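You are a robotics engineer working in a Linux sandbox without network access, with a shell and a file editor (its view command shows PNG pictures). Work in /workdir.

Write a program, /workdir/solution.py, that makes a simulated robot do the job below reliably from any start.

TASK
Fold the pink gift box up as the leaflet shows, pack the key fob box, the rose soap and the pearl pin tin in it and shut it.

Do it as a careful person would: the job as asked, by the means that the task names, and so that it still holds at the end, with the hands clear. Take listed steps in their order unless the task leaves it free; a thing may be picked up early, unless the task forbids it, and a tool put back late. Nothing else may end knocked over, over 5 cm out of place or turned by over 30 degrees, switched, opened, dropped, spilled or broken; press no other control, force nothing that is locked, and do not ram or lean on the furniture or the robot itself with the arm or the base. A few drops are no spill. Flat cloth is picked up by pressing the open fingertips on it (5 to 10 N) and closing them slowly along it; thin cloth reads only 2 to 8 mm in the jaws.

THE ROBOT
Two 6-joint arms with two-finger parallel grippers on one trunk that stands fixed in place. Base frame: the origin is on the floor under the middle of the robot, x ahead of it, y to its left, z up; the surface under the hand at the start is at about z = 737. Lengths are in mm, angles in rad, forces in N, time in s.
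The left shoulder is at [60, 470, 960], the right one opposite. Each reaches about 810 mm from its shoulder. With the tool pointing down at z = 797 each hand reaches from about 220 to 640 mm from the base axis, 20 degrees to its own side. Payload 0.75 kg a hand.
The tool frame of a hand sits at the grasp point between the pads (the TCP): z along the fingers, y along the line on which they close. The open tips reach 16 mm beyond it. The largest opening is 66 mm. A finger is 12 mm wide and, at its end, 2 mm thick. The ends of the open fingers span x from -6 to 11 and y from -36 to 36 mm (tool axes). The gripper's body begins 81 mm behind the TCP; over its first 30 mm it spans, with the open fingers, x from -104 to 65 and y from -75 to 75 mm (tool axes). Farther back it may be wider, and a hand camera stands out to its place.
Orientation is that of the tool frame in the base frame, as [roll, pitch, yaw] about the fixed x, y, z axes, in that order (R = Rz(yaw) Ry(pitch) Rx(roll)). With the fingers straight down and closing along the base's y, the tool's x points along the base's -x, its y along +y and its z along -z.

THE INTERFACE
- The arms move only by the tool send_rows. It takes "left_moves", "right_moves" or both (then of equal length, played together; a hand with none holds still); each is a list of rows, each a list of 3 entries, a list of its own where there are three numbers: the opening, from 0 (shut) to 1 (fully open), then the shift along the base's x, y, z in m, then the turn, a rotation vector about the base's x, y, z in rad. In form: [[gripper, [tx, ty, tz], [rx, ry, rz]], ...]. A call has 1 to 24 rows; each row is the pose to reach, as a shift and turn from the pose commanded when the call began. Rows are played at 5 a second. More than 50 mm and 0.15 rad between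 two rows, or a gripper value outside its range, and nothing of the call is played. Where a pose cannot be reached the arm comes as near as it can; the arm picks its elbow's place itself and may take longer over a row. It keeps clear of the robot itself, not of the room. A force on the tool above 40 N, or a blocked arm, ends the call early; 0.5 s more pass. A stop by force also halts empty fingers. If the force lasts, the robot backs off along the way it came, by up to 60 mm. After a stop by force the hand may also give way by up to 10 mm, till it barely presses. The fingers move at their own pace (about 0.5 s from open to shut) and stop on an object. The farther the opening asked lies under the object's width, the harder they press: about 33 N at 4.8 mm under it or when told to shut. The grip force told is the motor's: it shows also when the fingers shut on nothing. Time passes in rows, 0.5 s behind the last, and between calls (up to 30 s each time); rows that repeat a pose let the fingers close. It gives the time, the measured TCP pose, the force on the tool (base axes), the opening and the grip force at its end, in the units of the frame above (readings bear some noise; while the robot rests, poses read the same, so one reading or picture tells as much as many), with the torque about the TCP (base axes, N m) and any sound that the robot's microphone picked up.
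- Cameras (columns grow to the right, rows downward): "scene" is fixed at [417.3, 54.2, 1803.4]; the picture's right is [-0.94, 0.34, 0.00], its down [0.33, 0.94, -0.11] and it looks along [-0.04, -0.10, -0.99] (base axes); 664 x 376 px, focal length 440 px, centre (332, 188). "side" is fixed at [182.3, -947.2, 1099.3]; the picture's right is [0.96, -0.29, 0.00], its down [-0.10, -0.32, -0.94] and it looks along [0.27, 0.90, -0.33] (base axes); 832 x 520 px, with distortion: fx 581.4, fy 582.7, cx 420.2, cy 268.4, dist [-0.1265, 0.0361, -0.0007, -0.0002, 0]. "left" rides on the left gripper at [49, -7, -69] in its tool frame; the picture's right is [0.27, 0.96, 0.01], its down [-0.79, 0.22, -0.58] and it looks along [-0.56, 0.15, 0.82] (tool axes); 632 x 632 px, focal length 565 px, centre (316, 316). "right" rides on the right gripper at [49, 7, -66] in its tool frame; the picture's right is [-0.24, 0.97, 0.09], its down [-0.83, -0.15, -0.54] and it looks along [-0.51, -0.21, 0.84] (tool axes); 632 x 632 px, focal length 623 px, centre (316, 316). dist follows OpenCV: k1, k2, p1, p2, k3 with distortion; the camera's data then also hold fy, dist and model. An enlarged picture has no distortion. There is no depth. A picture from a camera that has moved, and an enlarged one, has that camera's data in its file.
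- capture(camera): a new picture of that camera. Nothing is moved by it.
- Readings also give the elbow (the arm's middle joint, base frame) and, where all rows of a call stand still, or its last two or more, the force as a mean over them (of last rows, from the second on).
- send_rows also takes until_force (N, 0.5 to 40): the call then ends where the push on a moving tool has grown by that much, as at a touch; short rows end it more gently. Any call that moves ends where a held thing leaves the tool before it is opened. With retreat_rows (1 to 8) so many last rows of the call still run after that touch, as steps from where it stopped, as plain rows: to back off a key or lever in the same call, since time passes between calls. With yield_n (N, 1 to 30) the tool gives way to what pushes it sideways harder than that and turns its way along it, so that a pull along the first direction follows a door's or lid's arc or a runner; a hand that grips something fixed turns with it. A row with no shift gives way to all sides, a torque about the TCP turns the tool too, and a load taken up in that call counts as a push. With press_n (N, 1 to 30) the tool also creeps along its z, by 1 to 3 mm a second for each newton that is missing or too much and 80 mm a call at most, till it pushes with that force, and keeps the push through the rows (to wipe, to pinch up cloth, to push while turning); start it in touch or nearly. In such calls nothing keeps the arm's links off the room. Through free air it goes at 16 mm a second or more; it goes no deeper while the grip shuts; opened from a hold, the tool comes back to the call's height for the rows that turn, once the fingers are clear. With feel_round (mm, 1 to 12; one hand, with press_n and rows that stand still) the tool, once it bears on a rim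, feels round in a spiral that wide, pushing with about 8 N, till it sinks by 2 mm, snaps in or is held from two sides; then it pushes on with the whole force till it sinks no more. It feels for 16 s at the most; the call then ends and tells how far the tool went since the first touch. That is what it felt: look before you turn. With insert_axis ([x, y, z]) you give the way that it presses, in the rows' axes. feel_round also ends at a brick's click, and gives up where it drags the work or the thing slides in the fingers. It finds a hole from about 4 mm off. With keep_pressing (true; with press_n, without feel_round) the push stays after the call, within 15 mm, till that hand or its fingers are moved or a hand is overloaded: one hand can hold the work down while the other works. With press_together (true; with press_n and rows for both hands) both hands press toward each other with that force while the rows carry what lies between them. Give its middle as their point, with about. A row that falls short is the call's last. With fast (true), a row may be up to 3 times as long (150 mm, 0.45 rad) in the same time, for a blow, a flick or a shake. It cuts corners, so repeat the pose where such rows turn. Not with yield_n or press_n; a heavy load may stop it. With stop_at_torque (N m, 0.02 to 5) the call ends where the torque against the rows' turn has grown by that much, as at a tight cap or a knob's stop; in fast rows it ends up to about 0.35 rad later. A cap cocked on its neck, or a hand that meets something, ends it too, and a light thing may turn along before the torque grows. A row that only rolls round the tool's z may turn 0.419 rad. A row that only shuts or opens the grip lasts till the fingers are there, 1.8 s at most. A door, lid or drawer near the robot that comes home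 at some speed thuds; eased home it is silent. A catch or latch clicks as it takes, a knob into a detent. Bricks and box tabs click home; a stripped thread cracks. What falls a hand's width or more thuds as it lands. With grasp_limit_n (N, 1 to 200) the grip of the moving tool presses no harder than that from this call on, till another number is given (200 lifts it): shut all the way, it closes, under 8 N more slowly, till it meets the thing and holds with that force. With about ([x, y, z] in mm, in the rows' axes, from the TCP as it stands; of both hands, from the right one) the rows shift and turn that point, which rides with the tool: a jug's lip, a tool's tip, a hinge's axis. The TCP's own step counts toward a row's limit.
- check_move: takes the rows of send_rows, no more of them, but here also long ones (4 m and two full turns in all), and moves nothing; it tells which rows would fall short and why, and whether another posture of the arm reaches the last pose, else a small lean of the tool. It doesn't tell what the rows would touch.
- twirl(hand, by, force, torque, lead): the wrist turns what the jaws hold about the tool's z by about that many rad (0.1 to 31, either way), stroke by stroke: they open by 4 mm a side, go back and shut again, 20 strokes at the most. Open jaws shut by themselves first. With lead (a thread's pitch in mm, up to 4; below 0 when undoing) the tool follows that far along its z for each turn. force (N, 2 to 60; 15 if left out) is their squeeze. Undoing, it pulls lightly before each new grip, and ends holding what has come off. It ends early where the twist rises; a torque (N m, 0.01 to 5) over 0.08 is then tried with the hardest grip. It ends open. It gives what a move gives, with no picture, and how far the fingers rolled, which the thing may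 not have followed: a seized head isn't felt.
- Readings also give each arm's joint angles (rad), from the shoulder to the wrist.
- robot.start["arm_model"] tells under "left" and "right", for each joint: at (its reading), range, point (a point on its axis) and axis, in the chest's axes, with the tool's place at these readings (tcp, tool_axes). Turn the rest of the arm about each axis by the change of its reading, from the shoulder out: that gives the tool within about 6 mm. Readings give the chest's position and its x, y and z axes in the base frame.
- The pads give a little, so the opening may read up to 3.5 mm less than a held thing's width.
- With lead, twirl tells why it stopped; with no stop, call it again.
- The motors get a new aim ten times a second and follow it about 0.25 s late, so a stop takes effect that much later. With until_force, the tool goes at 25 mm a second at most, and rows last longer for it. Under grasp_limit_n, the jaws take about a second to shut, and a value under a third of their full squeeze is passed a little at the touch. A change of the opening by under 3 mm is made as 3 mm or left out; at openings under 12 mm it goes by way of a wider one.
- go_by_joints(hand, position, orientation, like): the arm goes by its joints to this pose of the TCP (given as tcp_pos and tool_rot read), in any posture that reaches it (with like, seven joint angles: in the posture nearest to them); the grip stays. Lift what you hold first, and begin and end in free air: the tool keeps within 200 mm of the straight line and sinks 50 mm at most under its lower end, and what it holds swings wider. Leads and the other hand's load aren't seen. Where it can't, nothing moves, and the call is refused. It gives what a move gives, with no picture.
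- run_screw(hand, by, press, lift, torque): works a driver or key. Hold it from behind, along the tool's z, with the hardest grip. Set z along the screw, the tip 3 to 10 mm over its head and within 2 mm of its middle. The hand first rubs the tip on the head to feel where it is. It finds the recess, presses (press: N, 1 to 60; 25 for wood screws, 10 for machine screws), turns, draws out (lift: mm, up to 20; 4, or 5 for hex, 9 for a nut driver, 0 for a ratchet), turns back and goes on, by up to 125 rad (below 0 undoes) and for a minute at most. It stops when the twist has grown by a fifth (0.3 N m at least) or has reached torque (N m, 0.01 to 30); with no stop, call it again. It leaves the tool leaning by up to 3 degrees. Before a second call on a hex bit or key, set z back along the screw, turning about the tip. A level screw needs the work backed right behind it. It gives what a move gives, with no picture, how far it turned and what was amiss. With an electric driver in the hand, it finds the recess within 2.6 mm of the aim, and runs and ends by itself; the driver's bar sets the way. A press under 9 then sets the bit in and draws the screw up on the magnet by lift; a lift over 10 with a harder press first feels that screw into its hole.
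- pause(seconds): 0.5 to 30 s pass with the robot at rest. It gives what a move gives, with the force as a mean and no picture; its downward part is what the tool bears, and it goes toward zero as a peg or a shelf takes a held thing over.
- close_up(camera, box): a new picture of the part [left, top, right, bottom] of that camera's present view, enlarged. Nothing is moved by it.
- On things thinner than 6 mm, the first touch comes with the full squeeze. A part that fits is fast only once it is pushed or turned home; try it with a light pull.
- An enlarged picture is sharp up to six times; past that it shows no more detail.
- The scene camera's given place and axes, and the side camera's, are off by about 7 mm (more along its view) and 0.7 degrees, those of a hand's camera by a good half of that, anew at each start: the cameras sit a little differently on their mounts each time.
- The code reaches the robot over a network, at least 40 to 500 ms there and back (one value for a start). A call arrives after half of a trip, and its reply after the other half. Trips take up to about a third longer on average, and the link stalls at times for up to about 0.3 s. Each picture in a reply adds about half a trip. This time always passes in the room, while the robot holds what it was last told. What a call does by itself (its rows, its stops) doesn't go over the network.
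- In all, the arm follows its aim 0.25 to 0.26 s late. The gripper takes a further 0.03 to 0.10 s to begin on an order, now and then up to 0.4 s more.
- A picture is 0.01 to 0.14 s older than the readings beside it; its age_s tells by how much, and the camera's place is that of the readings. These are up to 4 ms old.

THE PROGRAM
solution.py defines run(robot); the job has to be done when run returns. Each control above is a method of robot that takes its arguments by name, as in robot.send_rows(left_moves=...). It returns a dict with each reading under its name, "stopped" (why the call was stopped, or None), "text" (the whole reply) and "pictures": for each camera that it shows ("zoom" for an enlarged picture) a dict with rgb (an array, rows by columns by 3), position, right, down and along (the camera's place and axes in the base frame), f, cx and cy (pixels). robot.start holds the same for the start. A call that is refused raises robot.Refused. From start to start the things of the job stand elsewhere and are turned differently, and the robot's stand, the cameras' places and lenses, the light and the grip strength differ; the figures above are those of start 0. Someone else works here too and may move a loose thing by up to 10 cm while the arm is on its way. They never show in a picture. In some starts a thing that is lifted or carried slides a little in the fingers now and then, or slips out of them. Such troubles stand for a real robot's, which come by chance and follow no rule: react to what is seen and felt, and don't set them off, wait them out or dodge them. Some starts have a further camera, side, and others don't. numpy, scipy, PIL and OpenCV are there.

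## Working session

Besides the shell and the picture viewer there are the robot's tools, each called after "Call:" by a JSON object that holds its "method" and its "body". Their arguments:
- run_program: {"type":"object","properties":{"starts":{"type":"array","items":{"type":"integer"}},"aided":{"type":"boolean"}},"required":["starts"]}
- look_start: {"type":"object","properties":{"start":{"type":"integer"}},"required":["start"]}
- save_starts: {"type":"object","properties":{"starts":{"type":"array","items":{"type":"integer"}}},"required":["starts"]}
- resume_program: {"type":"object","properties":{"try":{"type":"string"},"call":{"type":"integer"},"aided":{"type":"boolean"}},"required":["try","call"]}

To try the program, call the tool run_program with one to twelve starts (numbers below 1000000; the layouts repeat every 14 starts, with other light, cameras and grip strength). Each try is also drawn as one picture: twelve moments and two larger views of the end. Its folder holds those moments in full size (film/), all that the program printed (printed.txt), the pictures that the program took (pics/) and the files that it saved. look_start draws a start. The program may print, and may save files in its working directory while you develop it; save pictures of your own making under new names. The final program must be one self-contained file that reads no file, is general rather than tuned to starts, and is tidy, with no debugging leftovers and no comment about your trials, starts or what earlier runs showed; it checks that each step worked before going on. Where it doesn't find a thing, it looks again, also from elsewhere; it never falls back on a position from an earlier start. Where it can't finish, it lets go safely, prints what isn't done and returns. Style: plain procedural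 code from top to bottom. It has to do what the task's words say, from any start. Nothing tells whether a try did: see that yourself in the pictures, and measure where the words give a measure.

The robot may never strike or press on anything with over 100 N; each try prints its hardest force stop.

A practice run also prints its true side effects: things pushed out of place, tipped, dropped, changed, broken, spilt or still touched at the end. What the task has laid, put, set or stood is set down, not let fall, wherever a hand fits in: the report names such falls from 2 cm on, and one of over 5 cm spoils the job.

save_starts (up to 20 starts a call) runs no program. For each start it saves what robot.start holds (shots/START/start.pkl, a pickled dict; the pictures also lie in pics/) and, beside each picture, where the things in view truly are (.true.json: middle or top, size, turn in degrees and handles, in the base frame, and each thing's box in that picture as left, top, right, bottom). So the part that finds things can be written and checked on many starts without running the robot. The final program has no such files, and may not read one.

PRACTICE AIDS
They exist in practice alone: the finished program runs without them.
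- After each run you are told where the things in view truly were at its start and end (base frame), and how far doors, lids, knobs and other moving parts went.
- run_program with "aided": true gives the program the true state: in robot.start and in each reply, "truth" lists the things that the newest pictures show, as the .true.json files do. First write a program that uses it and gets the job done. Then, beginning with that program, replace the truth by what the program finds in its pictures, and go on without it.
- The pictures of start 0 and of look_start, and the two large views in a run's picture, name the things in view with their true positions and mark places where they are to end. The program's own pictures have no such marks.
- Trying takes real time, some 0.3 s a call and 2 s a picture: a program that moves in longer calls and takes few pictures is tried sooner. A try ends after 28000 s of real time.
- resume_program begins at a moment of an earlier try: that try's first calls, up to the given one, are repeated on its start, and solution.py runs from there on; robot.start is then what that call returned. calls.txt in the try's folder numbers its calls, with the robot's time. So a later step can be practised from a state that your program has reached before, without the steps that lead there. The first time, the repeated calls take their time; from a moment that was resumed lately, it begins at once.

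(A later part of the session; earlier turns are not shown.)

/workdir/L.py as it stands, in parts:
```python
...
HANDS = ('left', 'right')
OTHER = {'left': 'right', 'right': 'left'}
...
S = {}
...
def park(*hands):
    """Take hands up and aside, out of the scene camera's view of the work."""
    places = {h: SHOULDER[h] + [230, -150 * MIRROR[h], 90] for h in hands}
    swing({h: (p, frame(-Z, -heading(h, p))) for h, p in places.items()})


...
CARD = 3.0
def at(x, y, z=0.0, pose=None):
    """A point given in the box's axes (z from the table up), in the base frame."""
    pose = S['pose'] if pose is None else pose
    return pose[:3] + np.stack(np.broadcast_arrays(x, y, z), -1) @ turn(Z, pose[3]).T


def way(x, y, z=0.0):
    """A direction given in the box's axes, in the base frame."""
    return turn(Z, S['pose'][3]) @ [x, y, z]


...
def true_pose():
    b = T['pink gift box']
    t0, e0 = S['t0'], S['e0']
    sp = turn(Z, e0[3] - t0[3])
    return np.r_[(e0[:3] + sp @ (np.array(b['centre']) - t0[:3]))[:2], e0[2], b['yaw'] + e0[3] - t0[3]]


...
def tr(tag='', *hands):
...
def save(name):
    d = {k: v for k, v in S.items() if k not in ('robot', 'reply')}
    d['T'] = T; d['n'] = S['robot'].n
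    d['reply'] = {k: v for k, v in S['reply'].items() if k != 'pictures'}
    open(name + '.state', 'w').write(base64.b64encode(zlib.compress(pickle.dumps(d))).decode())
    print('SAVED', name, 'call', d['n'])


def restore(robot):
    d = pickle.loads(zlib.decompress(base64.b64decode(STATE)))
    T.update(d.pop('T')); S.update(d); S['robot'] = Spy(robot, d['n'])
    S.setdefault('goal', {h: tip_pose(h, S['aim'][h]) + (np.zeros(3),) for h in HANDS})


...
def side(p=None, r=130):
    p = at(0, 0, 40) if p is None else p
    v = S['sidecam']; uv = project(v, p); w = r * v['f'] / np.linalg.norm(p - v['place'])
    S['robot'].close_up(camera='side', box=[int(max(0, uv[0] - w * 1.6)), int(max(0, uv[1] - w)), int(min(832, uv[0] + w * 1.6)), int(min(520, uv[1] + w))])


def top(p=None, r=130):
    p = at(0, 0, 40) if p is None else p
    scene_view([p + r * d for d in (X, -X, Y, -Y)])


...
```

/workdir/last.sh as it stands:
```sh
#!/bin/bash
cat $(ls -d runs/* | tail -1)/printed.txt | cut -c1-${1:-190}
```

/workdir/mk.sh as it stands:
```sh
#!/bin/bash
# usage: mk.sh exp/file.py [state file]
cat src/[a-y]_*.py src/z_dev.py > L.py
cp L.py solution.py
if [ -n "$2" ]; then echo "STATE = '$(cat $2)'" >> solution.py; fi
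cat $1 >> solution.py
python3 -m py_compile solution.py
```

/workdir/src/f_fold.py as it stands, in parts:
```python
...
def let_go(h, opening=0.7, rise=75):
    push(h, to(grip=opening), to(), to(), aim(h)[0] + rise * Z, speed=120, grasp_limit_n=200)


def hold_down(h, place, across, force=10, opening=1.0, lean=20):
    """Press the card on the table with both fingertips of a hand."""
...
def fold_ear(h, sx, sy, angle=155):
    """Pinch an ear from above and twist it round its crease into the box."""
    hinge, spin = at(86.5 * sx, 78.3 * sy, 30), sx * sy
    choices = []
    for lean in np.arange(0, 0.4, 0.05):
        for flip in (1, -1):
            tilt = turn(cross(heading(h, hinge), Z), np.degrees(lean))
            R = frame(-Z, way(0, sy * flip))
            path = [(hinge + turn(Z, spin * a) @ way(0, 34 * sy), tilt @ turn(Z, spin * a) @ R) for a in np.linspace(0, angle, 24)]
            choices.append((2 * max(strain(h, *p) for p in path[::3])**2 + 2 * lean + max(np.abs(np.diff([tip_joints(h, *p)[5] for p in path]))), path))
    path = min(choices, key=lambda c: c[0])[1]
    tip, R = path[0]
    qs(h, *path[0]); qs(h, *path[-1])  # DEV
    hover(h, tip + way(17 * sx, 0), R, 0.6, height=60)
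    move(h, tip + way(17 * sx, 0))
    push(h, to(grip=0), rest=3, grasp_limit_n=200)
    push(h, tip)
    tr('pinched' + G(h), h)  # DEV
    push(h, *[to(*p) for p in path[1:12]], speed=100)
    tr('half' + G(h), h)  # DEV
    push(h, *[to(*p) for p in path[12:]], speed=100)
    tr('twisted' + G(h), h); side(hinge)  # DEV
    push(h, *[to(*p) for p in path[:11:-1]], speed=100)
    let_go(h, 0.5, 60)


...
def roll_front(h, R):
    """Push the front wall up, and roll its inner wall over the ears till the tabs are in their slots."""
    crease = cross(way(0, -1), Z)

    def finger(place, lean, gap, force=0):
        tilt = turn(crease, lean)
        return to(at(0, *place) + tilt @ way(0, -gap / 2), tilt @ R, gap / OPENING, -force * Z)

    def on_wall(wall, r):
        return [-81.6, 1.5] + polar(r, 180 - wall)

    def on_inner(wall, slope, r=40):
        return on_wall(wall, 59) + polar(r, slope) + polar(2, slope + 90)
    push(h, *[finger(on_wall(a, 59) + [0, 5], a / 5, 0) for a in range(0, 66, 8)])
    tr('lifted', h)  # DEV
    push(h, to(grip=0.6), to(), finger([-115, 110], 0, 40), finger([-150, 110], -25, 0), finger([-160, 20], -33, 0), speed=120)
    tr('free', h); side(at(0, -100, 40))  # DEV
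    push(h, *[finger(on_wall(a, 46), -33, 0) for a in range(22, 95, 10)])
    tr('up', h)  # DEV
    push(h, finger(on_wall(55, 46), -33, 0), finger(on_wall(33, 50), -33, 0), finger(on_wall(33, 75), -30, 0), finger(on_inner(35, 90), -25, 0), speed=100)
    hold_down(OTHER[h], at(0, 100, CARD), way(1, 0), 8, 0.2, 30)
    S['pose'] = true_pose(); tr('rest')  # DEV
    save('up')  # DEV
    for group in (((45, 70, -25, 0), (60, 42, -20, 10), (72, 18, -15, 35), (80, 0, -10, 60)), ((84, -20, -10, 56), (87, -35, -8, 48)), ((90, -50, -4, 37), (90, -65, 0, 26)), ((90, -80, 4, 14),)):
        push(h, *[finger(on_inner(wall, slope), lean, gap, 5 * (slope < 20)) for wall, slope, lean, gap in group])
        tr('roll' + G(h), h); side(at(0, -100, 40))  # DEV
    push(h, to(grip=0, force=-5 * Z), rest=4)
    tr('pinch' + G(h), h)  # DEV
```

```bash
cd /workdir && cat src/c_see.py src/d_cal.py
```

```text
# ---------------------------------------------------------------- pictures

def view_of(reply, name):
    """A reply's picture with its camera; a hand's camera also in the tool's axes."""
    pic = reply['pictures'][name]
    axes = Rotation.from_matrix(np.column_stack([pic['right'], pic['down'], pic['along']])).as_matrix()
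    rgb = cv2.GaussianBlur(np.asarray(pic['rgb'], np.float32), (0, 0), 0.9)
    return dict(rgb=rgb, place=np.array(pic['position'], float), axes=axes, f=pic['f'],
                centre=np.array([pic['cx'], pic['cy']]) - 0.5, hidden=np.zeros(rgb.shape[:2], np.float32))


def shifted(view, change):
    """The view from a camera moved by change[:3] (mm) and turned by change[3:] (degrees)."""
    return dict(view, place=view['place'] + change[:3], axes=rot(np.radians(change[3:])) @ view['axes'])


def scene_view(points=None):
    """A picture by the scene camera, enlarged on these points if there are any."""
    if points is None:
        view = view_of(S['robot'].capture(camera='scene'), 'scene')
    else:
        whole = shifted(view_of(S['robot'].start, 'scene'), S['scene']) if 'whole' not in S else shifted(S['whole'], S['scene'])
        size = np.array(whole['rgb'].shape[1::-1])
        uv = project(whole, np.asarray(points))
        half = np.minimum(size * np.max((np.ptp(uv, axis=0) + 16) / size) / 2, size / 2)
        middle = np.clip((uv.min(0) + uv.max(0)) / 2, half, size - half)
        box = np.r_[middle - half, middle + half].round().astype(int).tolist()
        view = view_of(S['robot'].close_up(camera='scene', box=box), 'zoom')
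    return shifted(view, S['scene'])


def hand_view(h):
    """A picture by a hand's camera, placed where the calibration says."""
    view = view_of(S['robot'].capture(camera=h), h)
    p, R = read_pose(h)
    place, axes = S['mount'].setdefault(h, (R.T @ (view['place'] - p), R.T @ view['axes']))
    q = ik(h, p, R)
    p, R = fk(h, q + S['offset'][h])
    return dict(view, place=p + R @ place, axes=R @ axes, joints=q)


def project(view, points):
    d = (points - view['place']) @ view['axes']
    return d[..., :2] / np.maximum(d[..., 2:], 1) * view['f'] + view['centre']


def sample(image, uv, outside=0):
    uv = np.clip(uv, -9e3, 9e3).astype(np.float32)
    return cv2.remap(image, uv[..., 0], uv[..., 1], cv2.INTER_LINEAR, borderValue=outside)


def from_above(view, corner, shape, step, z):
    """The picture laid on the level z: rows run along the base's x, columns along its y."""
    x, y = np.meshgrid(corner[0] + step * np.arange(shape[0]), corner[1] + step * np.arange(shape[1]), indexing='ij')
    return sample(view['rgb'], project(view, np.dstack([x, y, np.full(x.shape, z)])))


def pinkness(rgb):
    return (rgb[..., 0] - rgb[..., 1]) / (rgb[..., 0] + rgb[..., 1] + 20)


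def find_edges(view, points, along, outward, reach):
    """Where the card's pink ends near each point: (found, pixel, pixel normal)."""
    uv = project(view, points)
    n = (project(view, points + along) - uv)[:, ::-1] * [1, -1]
    n /= np.linalg.norm(n, axis=1, keepdims=True) + 1e-9
    n *= np.sign(np.sum(n * (project(view, points + outward) - uv), 1, keepdims=True))
    steps = np.arange(-reach - 5, reach + 6)
    rays = uv[:, None] + steps[None, :, None] * n[:, None]
    rgb, seen = sample(view['rgb'], rays), sample(view['hidden'], rays, 1) < 0.01
    red = rgb[..., 0]
    fall = -np.gradient(red, axis=1) * 2
    edge = np.zeros_like(seen)
    edge[:, 3:-3] = seen[:, :-6] & seen[:, 6:] & (pinkness(rgb)[:, :-6] > 0.03) & (red[:, 6:] < 0.85 * red[:, :-6])
    score = fall * edge * (1 - 0.5 * np.abs(steps) / steps[-1])
    i, j = np.arange(len(uv)), np.clip(score.argmax(1), 1, len(steps) - 2)
    a, b, c = fall[i, j - 1], fall[i, j], fall[i, j + 1]
    fine = np.clip(0.5 * (a - c) / np.minimum(a - 2 * b + c, -1e-3), -1, 1)
    return score[i, j] > 10, uv + n * (steps[j] + fine)[:, None], n


# ---------------------------------------------------------------- the flat blank, and calibration on it

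# Half of the blank's outline and one of its slots: x across, y from the inner wall to the lid's flap.
OUTLINE = [(0, -192.5), (29.3, -192.5), (33, -195.5), (62.5, -195.5), (66, -192.5), (80.7, -192.5), (83.7, -141),
           (83.7, -135.5), (88, -135.5), (88, -84), (90, -84), (90, -138.3), (127.5, -138.3), (137.5, -119),
           (137.5, -79.5), (139.5, -79.5), (139.5, 79.5), (137.5, 79.5), (137.5, 119), (127.5, 138.3), (90, 138.3),
           (90, 79.5), (86.5, 79.5), (86.5, 136), (83, 136), (83, 141.5), (91, 143.5), (100, 149), (109, 159),
           (118, 173), (127, 190.5), (127, 264), (83, 282), (83, 288.5), (77.5, 288.5), (66, 333.5), (0, 333.5)]
SLOT = [(29.5, -78), (29.5, -73), (66, -73), (66, -78), (29.5, -78)]
BLANK = np.array(OUTLINE + [(-x, y) for x, y in OUTLINE[::-1]])
CARD = 3.0


def at(x, y, z=0.0, pose=None):
    """A point given in the box's axes (z from the table up), in the base frame."""
    pose = S['pose'] if pose is None else pose
    return pose[:3] + np.stack(np.broadcast_arrays(x, y, z), -1) @ turn(Z, pose[3]).T


def way(x, y, z=0.0):
    """A direction given in the box's axes, in the base frame."""
    return turn(Z, S['pose'][3]) @ [x, y, z]


def blank_edges(pose):
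    """Points on the upper rim of the flat blank, with the directions along it and outward."""
    rows = []
    for chain in (np.array(OUTLINE), np.array(SLOT)):
        for a, b in zip(chain[:-1], chain[1:]):
            n, d = int(np.linalg.norm(b - a) / 4), unit(b - a)
            rows += [[a + (b - a) * (k + 0.5) / n, d, [d[1], -d[0]]] for k in range(n)]
    rows = np.concatenate([rows, np.array(rows) * [-1, 1]])
    rows = np.dstack([rows, np.zeros(rows.shape[:2])]) @ turn(Z, pose[3]).T
    return rows[:, 0] + pose[:3] + CARD * Z, rows[:, 1], rows[:, 2]


def fit_camera(view, pose, reaches, doubt):
    """The change of a camera that lays the blank's rim on the picture, and how many points then fit."""
    points, along, outward = blank_edges(pose)
    change, fitting = np.zeros(6), 0
    for reach in reaches:
        found, uv, n = find_edges(shifted(view, change), points, along, outward, reach)

        def misses(c):
            miss = np.sum((project(shifted(view, c), points[found]) - uv[found]) * n[found], 1) * 6 / reach
            return np.r_[np.sign(miss) * np.sqrt(np.log1p(miss**2)), c / doubt]
        result = least_squares(misses, change, max_nfev=25)
        change, fitting = result.x, np.sum(np.abs(result.fun[:-6]) < 1)
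    return change, fitting if fitting > 0.85 * found.sum() else 0


def find_blank(table):
    """Pose (x, y, z, yaw in degrees) of the flat blank as the scene camera has it."""
    step, corner = 5, np.array([-100, -750])
    pink = pinkness(from_above(scene_view(), corner, (230, 290), step, table))
    pink = np.clip(pink / 0.06, -0.5, 1).astype(np.float32)
    best = (0, None)
    for yaw in range(0, 360, 3):
        shape = at(*(BLANK - [0, 70]).T, pose=np.array([0, 0, 0, yaw]))[:, 1::-1] / step + 62
        inside = cv2.fillPoly(np.zeros((125, 125), np.float32), [shape.round().astype(np.int32)], 1)
        match = cv2.matchTemplate(pink, 2 * inside - cv2.dilate(inside, np.ones((9, 9))), cv2.TM_CCORR) / inside.sum()
        if match.max() > best[0]:
            middle = corner + (np.array(np.unravel_index(match.argmax(), match.shape)) + 62) * step
            best = (match.max(), np.r_[at(0, -70, pose=np.r_[middle, table, yaw]), yaw])
    if best[0] < 0.55:
        raise RuntimeError('the flat box is not to be seen')
    pose = best[1]
    view = scene_view(at(*BLANK.T, pose=pose))
    for reach in (14, 8, 4):
        found, uv, n = find_edges(view, *blank_edges(pose), reach)
        flat = (blank_edges(pose)[0][found] - pose[:3]) @ turn(Z, pose[3])

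        def misses(p):
            return np.sum((project(view, at(*flat.T, pose=np.insert(p, 2, table))) - uv[found]) * n[found], 1)
        pose = np.insert(least_squares(misses, np.delete(pose, 2), loss='cauchy', f_scale=reach / 4).x, 2, table)
    return pose, view


def calibration_poses(h):
    """Poses, leaning and rolled in various ways, from which a hand's camera looks at the blank."""
    view = view_of(S['robot'].start, h)
    p, R = read_pose(h, S['robot'].start)
    place, look = R.T @ (view['place'] - p), R.T @ view['axes'] @ unit([0, -0.22, 1])
    end = min((-100, 130), key=lambda y: np.linalg.norm(at(0, y) - SHOULDER[h]))
    poses = []
    for ahead, aside, roll in ((0.1, 0, 0), (0.6, 0.4, 50), (0.1, -0.4, 70), (0.7, -0.1, 0), (0.1, 0.4, -50), (0.5, -0.4, -70)):
        choices = []
        for x in (-60, 0, 60):
            for y in (0.6 * end, end, 1.4 * end):
                out = heading(h, at(x, y))
                R = frame(ahead * out + aside * cross(Z, out) - Z, turn(Z, roll) @ -out)
                tip = at(x, y) - R @ (look * 270 + place - TIP)
                tip[2] = max(tip[2], S['pose'][2] + 110)
                off_blank = max(0, abs((tip - at(0, 0)) @ way(1, 0)) - 60) / 100
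                choices.append((strain(h, tip, R) + off_blank + max(0, 330 - tip[0]) / 70 + abs(y - end) / 300, tip, R))
        cost, tip, R = min(choices, key=lambda c: c[0])
        if strain(h, tip, R) < 1 and tip[0] > 260:
            poses.append((tip, R))
    return poses


def finger_corners(h, views):
    """Pixels of the open fingers' foremost corners, with their places in the tool's axes."""
    brightest = np.max([v['rgb'].max(2) for v in views], 0)
    dark = cv2.morphologyEx((brightest < 0.55 * np.median(brightest[:150])).astype(np.uint8), cv2.MORPH_OPEN, np.ones((3, 3)))
    S['fingers'][h] = cv2.dilate(dark, np.ones((11, 11))).astype(np.float32)
    mounted = dict(views[0], place=S['mount'][h][0], axes=S['mount'][h][1])
    pixels = np.argwhere(dark)[:, ::-1]
    pairs = []
    for side in (-1, 1):
        corner = TIP + [5, side * (OPENING / 2 + 0.4), 0]
        uv = project(mounted, corner)
        onward = sum(unit(uv - project(mounted, corner + d)) for d in ([-1, 0, 0], [0.15, 0.6 * side, -1]))
        near = pixels[np.linalg.norm(pixels - uv, axis=1) < 110]
        if len(near) > 200:
            found = near[np.argsort(near @ onward)[-3:]].mean(0)
            if np.all(np.abs(found - mounted['centre']) < mounted['centre'] - 6):
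                pairs.append((corner, found))
    return pairs


def calibrate(pose, scene):
    """Look at the blank with both hands, and find the errors of the joints and of all cameras."""
    sights, corners = {}, {}
    for h in HANDS:
        views = []
        for tip, R in calibration_poses(h):
            swing({h: (tip, R)}, grip=1.0)
            views.append(hand_view(h))
        park(h)
        corners[h], sights[h] = finger_corners(h, views), []
        for view in views:
            view['hidden'] = S['fingers'][h]
            fits = [fit_camera(view, pose, reaches + (18, 10, 6, 4), np.repeat([12, 3], 3)) for reaches in ((100, 70, 50, 30), (60, 30))]
            change, fitting = max(fits, key=lambda f: f[1])
            if fitting > 60:
                sights[h].append(shifted(view, change))
        if len(sights[h]) < 3:
            raise RuntimeError('the %s hand does not see the flat box well' % h)

    def unpack(v):
        arms = dict(zip(HANDS, v[4:].reshape(2, 12)))
        mounts = {h: (S['mount'][h][0] + a[6:9], rot(np.radians(a[9:])) @ S['mount'][h][1]) for h, a in arms.items()}
        return pose + v[:4], {h: np.radians(a[:6]) for h, a in arms.items()}, mounts

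    def misses(v):
        true_pose, offsets, mounts = unpack(v)
        spin = turn(Z, v[3])
        out = [v / np.r_[12, 12, 5, 0.8, np.tile([1.8, 1.2, 1.2, 2.5, 2, 2.5, 5, 5, 5, 0.4, 0.4, 0.4], 2)]]
        for h in HANDS:
            place, axes = mounts[h]
            for view in sights[h]:
                p, R = fk(h, view['joints'] + offsets[h])
                seen = spin @ view['axes'] @ axes.T
                out.append(true_pose[:3] + spin @ (view['place'] - pose[:3]) - seen @ place - p)
                out.append(np.degrees(rvec(seen @ R.T)) / 0.4)
            for corner, uv in corners[h]:
                out.append((project(dict(sights[h][0], place=place, axes=axes), corner) - uv) / 2.5)
        return np.concatenate(out)
    result = least_squares(misses, np.zeros(28), loss='soft_l1', f_scale=2)
    S['pose'], S['offset'], S['mount'] = unpack(result.x)
    S['debug'] = result.x, result.fun[28:], {h: (len(sights[h]), len(corners[h])) for h in HANDS}  # DEV
    spin = turn(Z, result.x[3])
    moved = np.r_[S['pose'][:3] + spin @ (scene['place'] - pose[:3]) - scene['place'], 0, 0, result.x[3]]
    points = blank_edges(S['pose'])
    found, uv, n = find_edges(shifted(scene, moved), *points, 6)

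    def scene_misses(c):
        miss = np.sum((project(shifted(scene, c), points[0][found]) - uv[found]) * n[found], 1)
        return np.r_[miss, c / np.repeat([8, 0.7], 3)]
    S['scene'] = S['scene'] + least_squares(scene_misses, moved, loss='soft_l1').x
```

```bash
cd /workdir && for e in e18 e20 e21 e22 e23; do echo "## $e"; cat exp/$e.py; done; cat sheet.py; ./last.sh
```

```text
## e18
def run(robot):
    restore(robot)
    top(r=300)
    for h, x, y in (('right', 86.5, 30), ('right', -86.5, 45)):
        out = way(np.sign(x), 0)
        R = rocking_axes(h, at(x, y), out, (-3, 20, 45))
        print('FLAP', x, y, 'tilt', np.degrees(np.arcsin(R[2, 0])).round())
        raise_flap(h, at(x, y), out, 53, R)
        p = true_pose()
        push(h, aim(h)[0] + [370 - p[0], -10 - p[1], 0])
        let_go(h)
        top(r=300); tr('done'); S['pose'] = true_pose()
    park('right'); top(r=300); tr('end'); print(S['pose']); save('sides')
## e20
def run(robot):
    restore(robot)
    for h, sy, y in (('left', -1, 130), ('right', 1, -120)):
        hold_down(OTHER[h], at(0, y, CARD), way(1, 0), 8)
        for sx in (1, -1):
            fold_ear(h, sx, sy)
            top(r=200); tr('done'); S['pose'] = true_pose()
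        let_go(OTHER[h], 1)
        park(*HANDS)
    top(r=200); side(); tr('end'); print(S['pose']); save('ears')
## e21
def run(robot):
    restore(robot)
    for k in ('left back ear', 'right back ear', 'right lid wing', 'left side', 'left front ear'): SHORT.pop(k)
    top(r=250)
    h, hinge, out = 'left', at(0, -141.2), way(0, -1)
    R = rocking_axes(h, hinge, out, (-3, 20, 42))
    raise_flap(h, hinge, out, 51.3, R)
    tr('curled'); S['pose'] = true_pose()
    hold_down('right', at(0, 10, CARD), way(1, 0), 13, 0.2, 30)
    tr('held', 'right'); S['pose'] = true_pose(); save('curled')
    roll_front(h, R)
    let_go(h, 0.5); tr('free')
    let_go('right', 0.2)
    park(*HANDS)
    top(r=200); side(); tr('end'); S['pose'] = true_pose(); print(S['pose']); save('front')
## e22
def run(robot):
    restore(robot)
    for k in ('left back ear', 'right back ear', 'right lid wing', 'left side', 'left front ear'): SHORT.pop(k)
    h, hinge, out = 'left', at(0, -141.2), way(0, -1)
    R = rocking_axes(h, hinge, out, (-3, 20, 42))
    roll_front(h, R)
    let_go(h, 0.5); tr('free')
    let_go('right', 0.2)
    park(*HANDS)
    side(); top(r=250); tr('end'); S['pose'] = true_pose(); print(S['pose']); save('front')
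## e23
def run(robot):
    restore(robot)
    top(r=250)
    hold_down('left', at(0, -115, CARD), way(1, 0), 14, 0.55)
    for sx, angle, force in ((1, 165, 10), (-1, 172, 15)):
        hinge, out = at(86.5 * sx, 25), way(sx, 0)
        R = easy_across('right', hinge, out, 15)
        press_over('right', hinge, out, 53, R, angle, force)
        tr('done'); S['pose'] = true_pose()
    let_go('left', 0.55)
    park(*HANDS)
    top(r=250); tr('end'); S['pose'] = true_pose(); print(S['pose']); save('sides')
import sys,glob,cv2,numpy as np
# sheet.py RUN [first_call] [cols] [width] [pattern]
run=sorted(glob.glob('runs/'+sys.argv[1]+'*'))[-1]
a=sys.argv[2] if len(sys.argv)>2 else '1'
cols=int(sys.argv[3]) if len(sys.argv)>3 else 3
w=int(sys.argv[4]) if len(sys.argv)>4 else 560
fs=sorted(glob.glob(run+'/pics/*'+(sys.argv[5] if len(sys.argv)>5 else '')+'*.png'),key=lambda f:int(f.split('/')[-1].split('_')[0]))
num=lambda f:int(f.split('/')[-1].split('_')[0])
if ',' in a: fs=[f for f in fs if str(num(f)) in a.split(',')]
elif a.startswith('-'): fs=fs[int(a):]
elif ':' in a: fs=[f for f in fs if int(a.split(':')[0])<=num(f)<=int(a.split(':')[1])]
else: fs=[f for f in fs if num(f)>=int(a)]
h=int(w*.625);ims=[]
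for f in fs:
    im=cv2.imread(f);s=min(w/im.shape[1],h/im.shape[0]);im=cv2.resize(im,None,fx=s,fy=s,interpolation=cv2.INTER_AREA)[:h,:w]
    o=np.zeros((h,w,3),np.uint8);o[:im.shape[0],:im.shape[1]]=im;cv2.putText(o,f.split('/')[-1][:-4],(4,16),0,.55,(0,255,255),2);ims.append(o)
while len(ims)%cols: ims.append(np.zeros((h,w,3),np.uint8))
cv2.imwrite('v/a.png',np.vstack([np.hstack(ims[i:i+cols]) for i in range(0,len(ims),cols)]))
print(run,len(fs))
[120] 120 Ls=63.2 Rs=115.6 Rw=1.4 box[-1.  1.] 0 t0 | r [70.4 22.9 41.8] e[ 2.4 -2.1  1.3] F[6. 5. 2.]
[121] 150 Ls=63.2 Rs=140.2 Rfe=-5.9 Rbe=-5.1 Rw=1.4 box[-1.  1.] 0 t0 | r [56.6 22.8 29.9] e[ 5.6 -2.2  3.8] F[ 9. 11. 14.]
[122] end Ls=63.2 Rs=145.2 Rfe=-16.3 Rbe=-16.3 Rw~1.4 box[-1.  0.] -0 t0 | r [54.4 20.7 26.6] e[ 8.5 -4.3 10.6] F[13. 14. 25.]
[123] pressed Ls=63.2 Rs=148.3 Rfe=-25.8 Rbe=-26.0 Rw~1.4 box[-1.  0.] -0 t0 | r [53.6 20.9 24.8] e[ 7.7 -4.1  8.8] F[ 3.  1. 24.]
[125] done Ls=63.2 Rs=83.7 Rfe=-10.8 Rbe=-10.9 Rw=1.4 box[-1.  0.] -0 t0
[128] 120 Ls=119.2 Rs=83.7 Rfe=-10.8 Rbe=-10.9 Rw~1.4 box[0. 0.] 0 t0 | r [-70.5  29.5  38.5] e[-2.5  4.5 -2. ] F[-10.  -6.   1.]
[129] 150 Ls=139.2 Rs=83.7 Lfe=-5.1 Rfe=-10.8 Lbe=-4.7 Rbe=-10.9 Rw~1.4 box[0. 0.] 0 t0 | r [-61.9  30.3  28.2] e[-10.9   5.3   2.1] F[-10.  -5.   8.]
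[130] end Ls=142.2 Rs=83.7 Lfe=-10.8 Rfe=-10.8 Lbe=-10.9 Rbe=-10.9 Rw~1.4 box[0. 0.] 0 t0 | r [-63.   29.5  24.5] e[-18.6   4.5  13.6] F[-6. -1. 16.]
[131] pressed Ls=145.9 Rs=83.7 Lfe=-19.2 Rfe=-10.8 Lbe=-19.4 Rbe=-10.9 Rw~1.4 box[0. 0.] 0 t0 | r [-61.3  29.7  23. ] e[-16.9   4.7  12.1] F[-9. -5. 21.]
[133] done Ls=83.2 Rs=83.7 Lfe=-7.7 Rfe=-10.8 Lbe=-7.8 Rbe=-10.9 Rw~1.4 box[2. 1.] -1 t0
[137] end Ls~83.2 Rs~83.7 Lfe~-7.7 Rfe~-10.8 Lbe~-7.8 Rbe~-10.9 Rw~1.4 box[-1. -0.] 0 t0
[367.7  -8.8 735.1 538.9]
SAVED sides call 137
```

View /workdir/start0/pics/000_side.png

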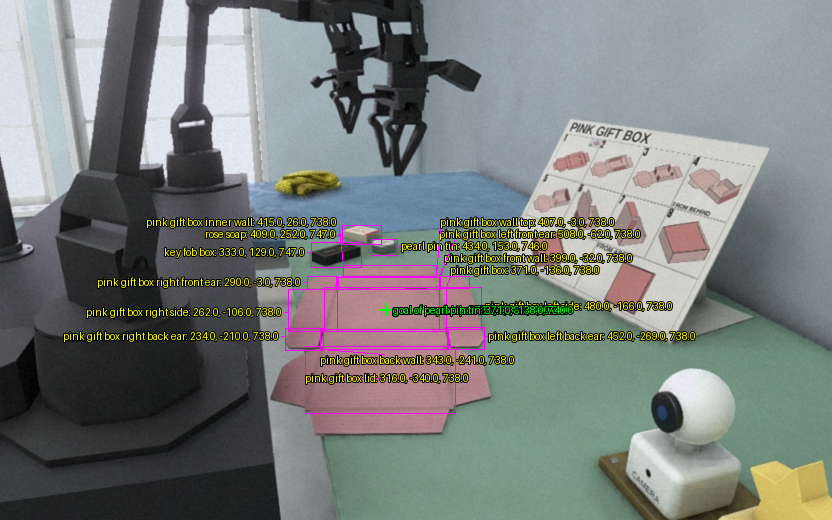

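```bash
cd /workdir && python3 - <<'E'
s=open('src/f_fold.py').read()
s=s.replace("way(17 * sx, 0)","way(6 * sx, 0)")
open('src/f_fold.py','w').write(s)
E
cat > exp/e20.py <<'E'
def run(robot):
    restore(robot)
    for h, sy, y, angle in (('left', -1, 130, 145), ('right', 1, -120, 150)):
        hold_down(OTHER[h], at(0, y, CARD), way(1, 0), 8)
        for sx in (1, -1):
            fold_ear(h, sx, sy, angle)
            top(r=200); tr('done'); S['pose'] = true_pose()
        let_go(OTHER[h], 1)
        park(*HANDS)
    top(r=200); side(); tr('end'); print(S['pose']); save('ears')
E
./mk.sh exp/e20.py runs/042_start4/sides.state; ls v; ls runs/042_start4
```

```text
a.png
b.png
scenes.png
calls.txt
film
film.png
pics
printed.txt
sides.state
solution.py
```

Call:
{"method": "resume_program", "body": {"try": "042_start4", "call": 137, "aided": true}}

```text
start 4: the program ran to its end; ended at 447 s after 60 calls; force stops 0; side effects: none; picture: runs/043_start4/film.png
truly, at the start (base frame, mm): pink gift box middle [395.0, -13.0, 735.0], turned -179.0 degrees; key fob box middle [404.0, 385.0, 743.0], turned 174.0 degrees; pink gift box inside top [395.0, -15.0, 737.0], turned -179.0 degrees; rose soap middle [523.0, 276.0, 743.0], turned -164.0 degrees; pearl pin tin middle [251.0, 241.0, 743.0], turned 58.0 degrees; pink gift box right side middle [282.0, -16.0, 735.0], turned to -0.0 degrees (shut 90.0, open 0.0); pink gift box front wall middle [393.0, 95.0, 735.0], turned to -0.0 degrees (shut 90.0, open 0.0); pink gift box right front ear middle [280.0, 92.0, 735.0], turned to -0.0 degrees (shut 90.0, open 0.0); pink gift box wall top middle [392.0, 125.0, 735.0], turned to -0.0 degrees (shut 90.0, open 0.0); pink gift box back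 wall middle [397.0, -121.0, 735.0], turned to -0.0 degrees (shut 90.0, open 0.0); pink gift box inner wall middle [391.0, 154.0, 735.0], turned to -0.0 degrees (shut 90.0, open 0.0); pink gift box right back ear middle [284.0, -123.0, 735.0], turned to 0.0 degrees (shut 90.0, open 0.0); pink gift box left side middle [508.0, -11.0, 735.0], turned to -0.0 degrees (shut 90.0, open 0.0); pink gift box left front ear middle [506.0, 97.0, 735.0], turned to -0.0 degrees (shut 90.0, open 0.0); pink gift box left back ear middle [510.0, -118.0, 735.0], turned to 0.0 degrees (shut 90.0, open 0.0); pink gift box lid middle [399.0, -224.0, 735.0], turned to 0.0 degrees (shut 90.0, open 0.0)
truly, at the end (base frame, mm): pink gift box middle [369.0, -8.0, 735.0], turned 180.0 degrees; key fob box middle [404.0, 385.0, 743.0], turned 174.0 degrees; pink gift box inside top [369.0, -9.0, 737.0], turned 180.0 degrees; rose soap middle [523.0, 276.0, 743.0], turned -164.0 degrees; pearl pin tin middle [251.0, 241.0, 743.0], turned 58.0 degrees; grey plug middle [339.0, -504.0, 740.0], turned 1.0 degrees
truly, parts that move: pink gift box right side turns from 90 (shut) to 0 (open) degrees: -0 at the start, -0 to 148.7 on the way, 84.3 at the end; pink gift box front wall turns from 90 (shut) to 0 (open) degrees: -0 at the start, -1.1 to 1.1 on the way, -0 at the end; pink gift box right front ear turns from 90 (shut) to 0 (open) degrees: -0 at the start, -27.4 to 144.9 on the way, 76.7 at the end; pink gift box wall top turns from 90 (shut) to 0 (open) degrees: -0 at the start, -0.1 to 1.1 on the way, 1.1 at the end; pink gift box back wall turns from 90 (shut) to 0 (open) degrees: -0 at the start, -4.4 to -0 on the way, 0 at the end; pink gift box inner wall turns from 90 (shut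) to 0 (open) degrees: -0 at the start, -0 to 0.1 on the way, 0.1 at the end; pink gift box right back ear turns from 90 (shut) to 0 (open) degrees: 0 at the start, -27.6 to 149.6 on the way, 78 at the end; pink gift box left side turns from 90 (shut) to 0 (open) degrees: -0 at the start, -0 to 146.4 on the way, 83.8 at the end
.   30. ] e[-0.1 -0.7  0. ] F[ 6. -7.  2.]
[148] twisted 1.8/33 Ls~83.2 Rs=90.3 Lfe~-7.7 Rfe=144.9 Lbe=-7.7 Rbe=-10.9 Rw=1.4 box[ 1. -1.] 1 t0 | l [ 66.9 -50.2  30.3] e[-0.1  0.3  0.3] F[ 2. -4.  2.]
[152] done Ls~83.2 Rs=84.0 Lfe~-7.7 Rfe=76.7 Lbe=-7.7 Rbe=-10.9 Rw=1.4 box[ 1. -1.] 1 t0
   q left [ 43.  46.  74.  -1.  55. -52.] strain 0.03
   q left [49. 51. 63. -1. 61. 99.] strain 0.31
[157] pinched 1.8/33 Ls=94.6 Rs~84.0 Lfe=2.1 Rfe~76.7 Lbe=-7.7 Rbe=-10.9 bw=-1.0 Rw=1.4 box[-3.  0.] -1 t0 | l [ -88.6 -112.1   30. ] e[-2.1  0.2 -0. ] F[-8.  7. -2.]
[158] half 2.0/33 Ls=91.2 Rs~84.0 Lfe=69.3 Rfe=76.7 Lbe=-7.7 Rbe=-10.9 bw=-2.3 lid=1.7 Rw=1.4 box[-2. -1.] -1 t1 | l [-56.6 -90.6  29.7] e[-1.9 -0.3 -0.3] F[ 4. -5.  2.]
[159] twisted 2.0/33 Ls=93.2 Rs~84.0 Lfe=143.7 Rfe=76.7 Lbe=-7.7 Rbe=-10.9 fw=1.1 bw=-4.4 lid=3.3 Rw=1.4 box[-1. -1.] 0 t1 | l [-66.6 -50.3  29.9] e[ 0.4  0.1 -0.1] F[ 5. -5.  2.]
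[163] done Ls=83.5 Rs~84.0 Lfe=77.0 Rfe=76.7 Lbe=-7.7 Rbe=-10.9 bw=-1.4 lid=1.1 Rw=1.4 box[-1. -1.] 0 t0
   q right [ 58.  30. 105.  -1.  45. 151.] strain 0.24
   q right [61. 40. 86. -1. 54.  3.] strain 0.00
[175] pinched 1.8/33 Ls=83.4 Rs=90.1 Lfe=76.9 Rfe=76.7 Lbe~-7.7 Rbe=1.9 Rw=1.4 box[0. 0.] -1 t0 | r [ 88.1 114.4  28.9] e[ 1.6  2.1 -1.1] F[5. 7. 2.]
[176] half 2.0/33 Ls~83.4 Rs=89.9 Lfe=76.9 Rfe=76.7 Lbe=-7.7 Rbe=71.4 Rw=1.4 box[0. 0.] -1 t0 | r [51.8 88.5 29.7] e[-2.4 -0.5 -0.3] F[ 2.  3. -0.]
[177] twisted 2.0/33 Ls=83.4 Rs=87.8 Lfe=76.9 Rfe=76.7 Lbe=-7.7 Rbe=149.6 fw=-1.1 top=1.1 Rw=1.4 box[-1.  3.] 0 t0 | r [67.8 45.3 30.5] e[-1.7 -3.6  0.5] F[-1. -4. -1.]
[181] done Ls=83.4 Rs=84.3 Lfe=76.9 Rfe=76.7 Lbe=-7.7 Rbe=78.0 top=1.1 Rw~1.4 box[-0.  3.] 0 t0
   q right [ 42.  46.  74.  -1.  57. -45.] strain 0.03
   q right [ 48.  52.  62.  -1.  63. 110.] strain 0.33
[186] pinched 1.8/34 Ls=91.3 Rs~84.3 Lfe=76.9 Rfe=76.7 Rbe=78.0 top=1.1 Rw~1.4 box[-1. -1.] 0 t0 | r [-86.7 112.6  29.8] e[-0.2  0.3 -0.2] F[-5. -5.  0.]
[187] half 2.0/33 Ls=91.1 Rs~84.3 Lfe=76.9 Rfe=76.7 Lbe=70.8 Rbe=78.0 top=1.1 Rw~1.4 box[-1. -1.] 0 t0 | r [-53.   88.7  29.7] e[ 1.3 -0.2 -0.3] F[ 2.  1. -0.]
[188] twisted 2.0/33 Ls=91.1 Rs=84.3 Lfe=76.9 Rfe=76.7 Lbe=147.6 Rbe=78.0 top=1.1 Rw~1.4 box[-1.  0.] 0 t0 | r [-67.6  47.6  29.8] e[ 1.9 -1.3 -0.2] F[6. 6. 1.]
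[192] done Ls=83.8 Rs=84.3 Lfe=76.9 Rfe=76.7 Lbe=77.8 Rbe=78.0 top=1.1 Rw~1.4 box[-1.  0.] 0 t0
[197] end Ls~83.8 Rs~84.3 Lfe~76.9 Rfe~76.7 Lbe~77.8 Rbe~78.0 top~1.1 Rw~1.4 box[0. 0.] 0 t0
[368.7  -9.8 735.1 539.9]
SAVED ears call 197
```

```bash
cd /workdir && python3 - <<'E'
s=open('src/f_fold.py').read()
s=s.replace("((84, -20, -10, 56), (87, -35, -8, 48)), ((90, -50, -4, 37), (90, -65, 0, 26)), ((90, -80, 4, 14),)","((81, -20, -10, 58), (82, -35, -8, 52)), ((85, -50, -4, 41), (87, -65, 0, 28)), ((90, -80, 4, 14),)")
s=s.replace("(72, 18, -15, 35), (80, 0, -10, 60))","(70, 18, -15, 35), (77, 0, -10, 60))")
open('src/f_fold.py','w').write(s)
E
./mk.sh exp/e21.py runs/043_start4/ears.state
```

```text
(no output)
```

Call:
{"method": "resume_program", "body": {"try": "043_start4", "call": 197, "aided": true}}

```text
start 4: the program crashed; ended at 567 s after 56 calls; force stops 1, the hardest at 40 N; side effects: order box front is still touched; order box roll is still touched; order box inner is still touched; order box back is still touched; picture: runs/044_start4/film.png
truly, at the start (base frame, mm): pink gift box middle [395.0, -13.0, 735.0], turned -179.0 degrees; key fob box middle [404.0, 385.0, 743.0], turned 174.0 degrees; pink gift box inside top [395.0, -15.0, 737.0], turned -179.0 degrees; rose soap middle [523.0, 276.0, 743.0], turned -164.0 degrees; pearl pin tin middle [251.0, 241.0, 743.0], turned 58.0 degrees; pink gift box right side middle [282.0, -16.0, 735.0], turned to -0.0 degrees (shut 90.0, open 0.0); pink gift box front wall middle [393.0, 95.0, 735.0], turned to -0.0 degrees (shut 90.0, open 0.0); pink gift box right front ear middle [280.0, 92.0, 735.0], turned to -0.0 degrees (shut 90.0, open 0.0); pink gift box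 wall top middle [392.0, 125.0, 735.0], turned to -0.0 degrees (shut 90.0, open 0.0); pink gift box back wall middle [397.0, -121.0, 735.0], turned to -0.0 degrees (shut 90.0, open 0.0); pink gift box inner wall middle [391.0, 154.0, 735.0], turned to -0.0 degrees (shut 90.0, open 0.0); pink gift box right back ear middle [284.0, -123.0, 735.0], turned to 0.0 degrees (shut 90.0, open 0.0); pink gift box left side middle [508.0, -11.0, 735.0], turned to -0.0 degrees (shut 90.0, open 0.0); pink gift box left front ear middle [506.0, 97.0, 735.0], turned to -0.0 degrees (shut 90.0, open 0.0); pink gift box left back ear middle [510.0, -118.0, 735.0], turned to 0.0 degrees (shut 90.0, open 0.0); pink gift box lid middle [399.0, -224.0, 735.0], turned to 0.0 degrees (shut 90.0, open 0.0)
truly, at the end (base frame, mm): pink gift box middle [374.0, -32.0, 735.0], turned 178.0 degrees; key fob box middle [404.0, 385.0, 743.0], turned 174.0 degrees; pink gift box inside top [373.0, -34.0, 737.0], turned 178.0 degrees; rose soap middle [523.0, 276.0, 743.0], turned -164.0 degrees; pearl pin tin middle [251.0, 241.0, 743.0], turned 58.0 degrees; pink gift box back wall middle [369.0, -140.0, 735.0], turned to -0.0 degrees (shut 90.0, open 0.0); pink gift box wall top middle [377.0, 47.0, 791.0], turned to 22.1 degrees (shut 90.0, open 0.0); pink gift box inner wall middle [376.0, 21.0, 786.0], turned to 85.0 degrees (shut 90.0, open 0.0); pink gift box front wall middle [377.0, 49.0, 762.0], turned to 90.6 degrees (shut 90.0, open 0.0); pink gift box left back ear middle [430.0, -119.0, 764.0], turned to 77.7 degrees (shut 90.0, open 0.0); pink gift box right back ear middle [310.0, -114.0, 764.0], turned to 78.0 degrees (shut 90.0, open 0.0); pink gift box left front ear middle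 [436.0, 42.0, 764.0], turned to 92.5 degrees (shut 90.0, open 0.0); pink gift box right front ear middle [317.0, 47.0, 764.0], turned to 92.6 degrees (shut 90.0, open 0.0); pink gift box lid middle [365.0, -243.0, 735.0], turned to 0.0 degrees (shut 90.0, open 0.0); pink gift box left side middle [462.0, -36.0, 762.0], turned to 85.1 degrees (shut 90.0, open 0.0); pink gift box right side middle [285.0, -29.0, 762.0], turned to 85.2 degrees (shut 90.0, open 0.0)
truly, parts that move: pink gift box right side turns from 90 (shut) to 0 (open) degrees: -0 at the start, -0 to 91.9 on the way, 85.2 at the end; pink gift box front wall turns from 90 (shut) to 0 (open) degrees: -0 at the start, -1.8 to 92.4 on the way, 90.6 at the end; pink gift box right front ear turns from 90 (shut) to 0 (open) degrees: -0 at the start, -10.8 to 144.9 on the way, 92.6 at the end; pink gift box wall top turns from 90 (shut) to 0 (open) degrees: -0 at the start, -3.7 to 33.1 on the way, 22.1 at the end; pink gift box back wall turns from 90 (shut) to 0 (open) degrees: -0 at the start, -4.4 to 0.2 on the way, -0 at the end; pink gift box inner wall turns from 90 (shut) to 0 (open) degrees: -0 at the start, -0 to 93.1 on the way, 85 at the end; pink gift box right back ear turns from 90 (shut) to 0 (open) degrees: 0 at the start, -10.9 to 149.6 on the way, 78 at the end; pink gift box left side turns from 90 (shut) to 0 (open) degrees: -0 at the start, -0 to 94.6 on the way, 85.1 at the end
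Rs=82.5 Rfe=100.2 fw=1.1 top=33.1 in=93.1 box[-4. 16.] -1 t0 | l [  -0.3 -122.     8.6] e[-0.3  2.5  3.8] F[ 4. -7.  5.]
[231] curled Rs=82.5 Rfe=77.4 top=16.0 in=68.9 box[-4. 18.] -1 t0
[235] held Rs=82.5 Rfe=77.4 top=16.0 in=68.6 box[0. 0.] 0 t0 | r [ 0.4 12.1  5. ] e[0.4 2.1 0.8] F[-2. -3. 15.]
SAVED curled call 235
[236] lifted Rs=79.4 Rfe=81.8 fw=59.6 top=11.3 in=32.7 box[-1.  1.] 0 t0 | l [   4.4 -109.4   56.6] e[ 4.4 -1.9 -2.9] F[ 5. -9. -2.]
[237] free Rs=79.4 Rfe=77.4 fw=26.7 top=12.7 in=48.3 box[-0.  1.] 0 t0 | l [  -1.4 -159.2   21.4] e[-1.4  0.8  1.4] F[-1.  0.  2.]
[239] up Rs=77.3 Rfe=88.3 fw=85.2 top=14.1 in=48.3 box[-2.  4.] -1 t0 | l [ -6.2 -85.5  48.6] e[-6.2 -5.5  1.1] F[ 3. -7.  2.]
[244] rest Rs=77.3 Rfe=77.3 fw=40.8 top=14.0 in=48.3 box[0. 0.] 0 t0
SAVED up call 244
[245] roll 60.5/2 Rs=76.8 Rfe=93.0 fw=77.1 top=20.6 in=75.2 box[0. 0.] 0 t0 | l [ -0.2 -78.9  62.3] e[-0.2  5.5  6.5] F[ 1. -1.  9.]
[247] roll 53.8/5 Rs=80.5 Rfe=109.4 fw=88.1 top=19.0 in=78.1 box[0. 0.] 0 t0 | l [ -0.5 -64.1  54.2] e[-0.5 17.5 19.2] F[ 0.  3. 16.]
[249] roll 34.5/20 Rs=83.3 Rfe=113.7 fw=92.4 top=14.3 in=84.2 box[0. 0.] 0 t0 | l [ -0.8 -63.4  56.3] e[-0.8 16.6 31.2] F[ 11. -11.  31.]
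[251] roll 34.0/31 Rs=84.2 Rfe=113.7 fw=92.3 top=15.6 in=84.6 box[0. 0.] 0 t0 | l [ -0.9 -63.2  56.6] e[-0.9 16.5 34.7] F[ 13. -14.  33.]
   [253] stops so far: 1, the hardest at 40 N
   [253] stopped in row 5 (left hand): the force on the tool passed its limit at 40 N (the readings are from after the stop); the commanded pose is now the measured one
Traceback (most recent call last):
  File "solution.py", line 847, in run
    roll_front(h, R)
    ~~~~~~~~~~^^^^^^
  File "solution.py", line 721, in roll_front
    push(h, to(grip=0, force=-5 * Z), rest=4)
    ~~~~^^^^^^^^^^^^^^^^^^^^^^^^^^^^^^^^^^^^^
  File "solution.py", line 217, in push
    drive({h: line(h, points, speed)}, free=[], **options)
    ~~~~~^^^^^^^^^^^^^^^^^^^^^^^^^^^^^^^^^^^^^^^^^^^^^^^^^
  File "solution.py", line 183, in drive
    raise RuntimeError('a move was stopped: %s' % (stopped or 'out of reach'))
RuntimeError: a move was stopped: stopped in row 5 (left hand): the force on the tool passed its limit at 40 N (the readings are from after the stop); the commanded pose is now the measured one
```

```bash
cd /workdir && ./last.sh | head -12; python3 sheet.py 044 198 3 560
```

```text
[203] shut 0 58.5/12 Rs=84.3 Rfe=76.7 top=1.2 box[ 0. -1.] 0 t0 | l [   2.1 -163.9    3.3] e[ 2.1 -1.4  0.5] F[ 6. -6. 23.]
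[208] rocked 42 38.5/0 Rs=84.3 Rfe=77.4 fw=-1.8 top=-3.7 in=5.0 box[10. 11.] -7 t1 | l [  -9.8 -150.8   17.3] e[-9.8 -1.  -0.2] F[ 2. -6. 18.]
[212] shut 15 49.5/12 Rs=84.3 Rfe=77.3 in=10.4 box[15.  7.] -6 t0 | l [   1.  -160.5    3.1] e[1.  1.6 0.4] F[-0. -1. 15.]
[217] rocked 42 48.0/12 Rs=84.2 Rfe=77.3 top=3.3 in=50.8 box[15.  9.] -7 t0 | l [  -0.5 -149.6   21. ] e[-0.5  2.5  2.3] F[ 7. -9. 19.]
[221] shut 29 62.0/13 Rs=83.0 Rfe=76.4 in=21.2 box[16.  9.] -7 t0 | l [   1.3 -148.5    2.9] e[ 1.3 -2.6  0.1] F[ 4. -5. 19.]
[226] rocked 42 41.8/11 Rs=82.5 Rfe=75.6 top=1.4 in=67.3 box[13. 22.] -9 t0 | l [  -4.1 -133.7   20.4] e[-4.1 -1.5  3.2] F[  7. -10.  19.]
[229] pinch 2.0/33 Rs=82.1 Rfe=72.7 top=7.7 in=80.7 box[-4. 17.] -1 t0 | l [  -1.5 -124.3    4.6] e[-1.5 -3.2  0.8] F[ 3. -6. 10.]
[230] over 1.8/33 Rs=82.5 Rfe=100.2 fw=1.1 top=33.1 in=93.1 box[-4. 16.] -1 t0 | l [  -0.3 -122.     8.6] e[-0.3  2.5  3.8] F[ 4. -7.  5.]
[231] curled Rs=82.5 Rfe=77.4 top=16.0 in=68.9 box[-4. 18.] -1 t0
[235] held Rs=82.5 Rfe=77.4 top=16.0 in=68.6 box[0. 0.] 0 t0 | r [ 0.4 12.1  5. ] e[0.4 2.1 0.8] F[-2. -3. 15.]
SAVED curled call 235
[236] lifted Rs=79.4 Rfe=81.8 fw=59.6 top=11.3 in=32.7 box[-1.  1.] 0 t0 | l [   4.4 -109.4   56.6] e[ 4.4 -1.9 -2.9] F[ 5. -9. -2.]
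runs/044_start4 7
```

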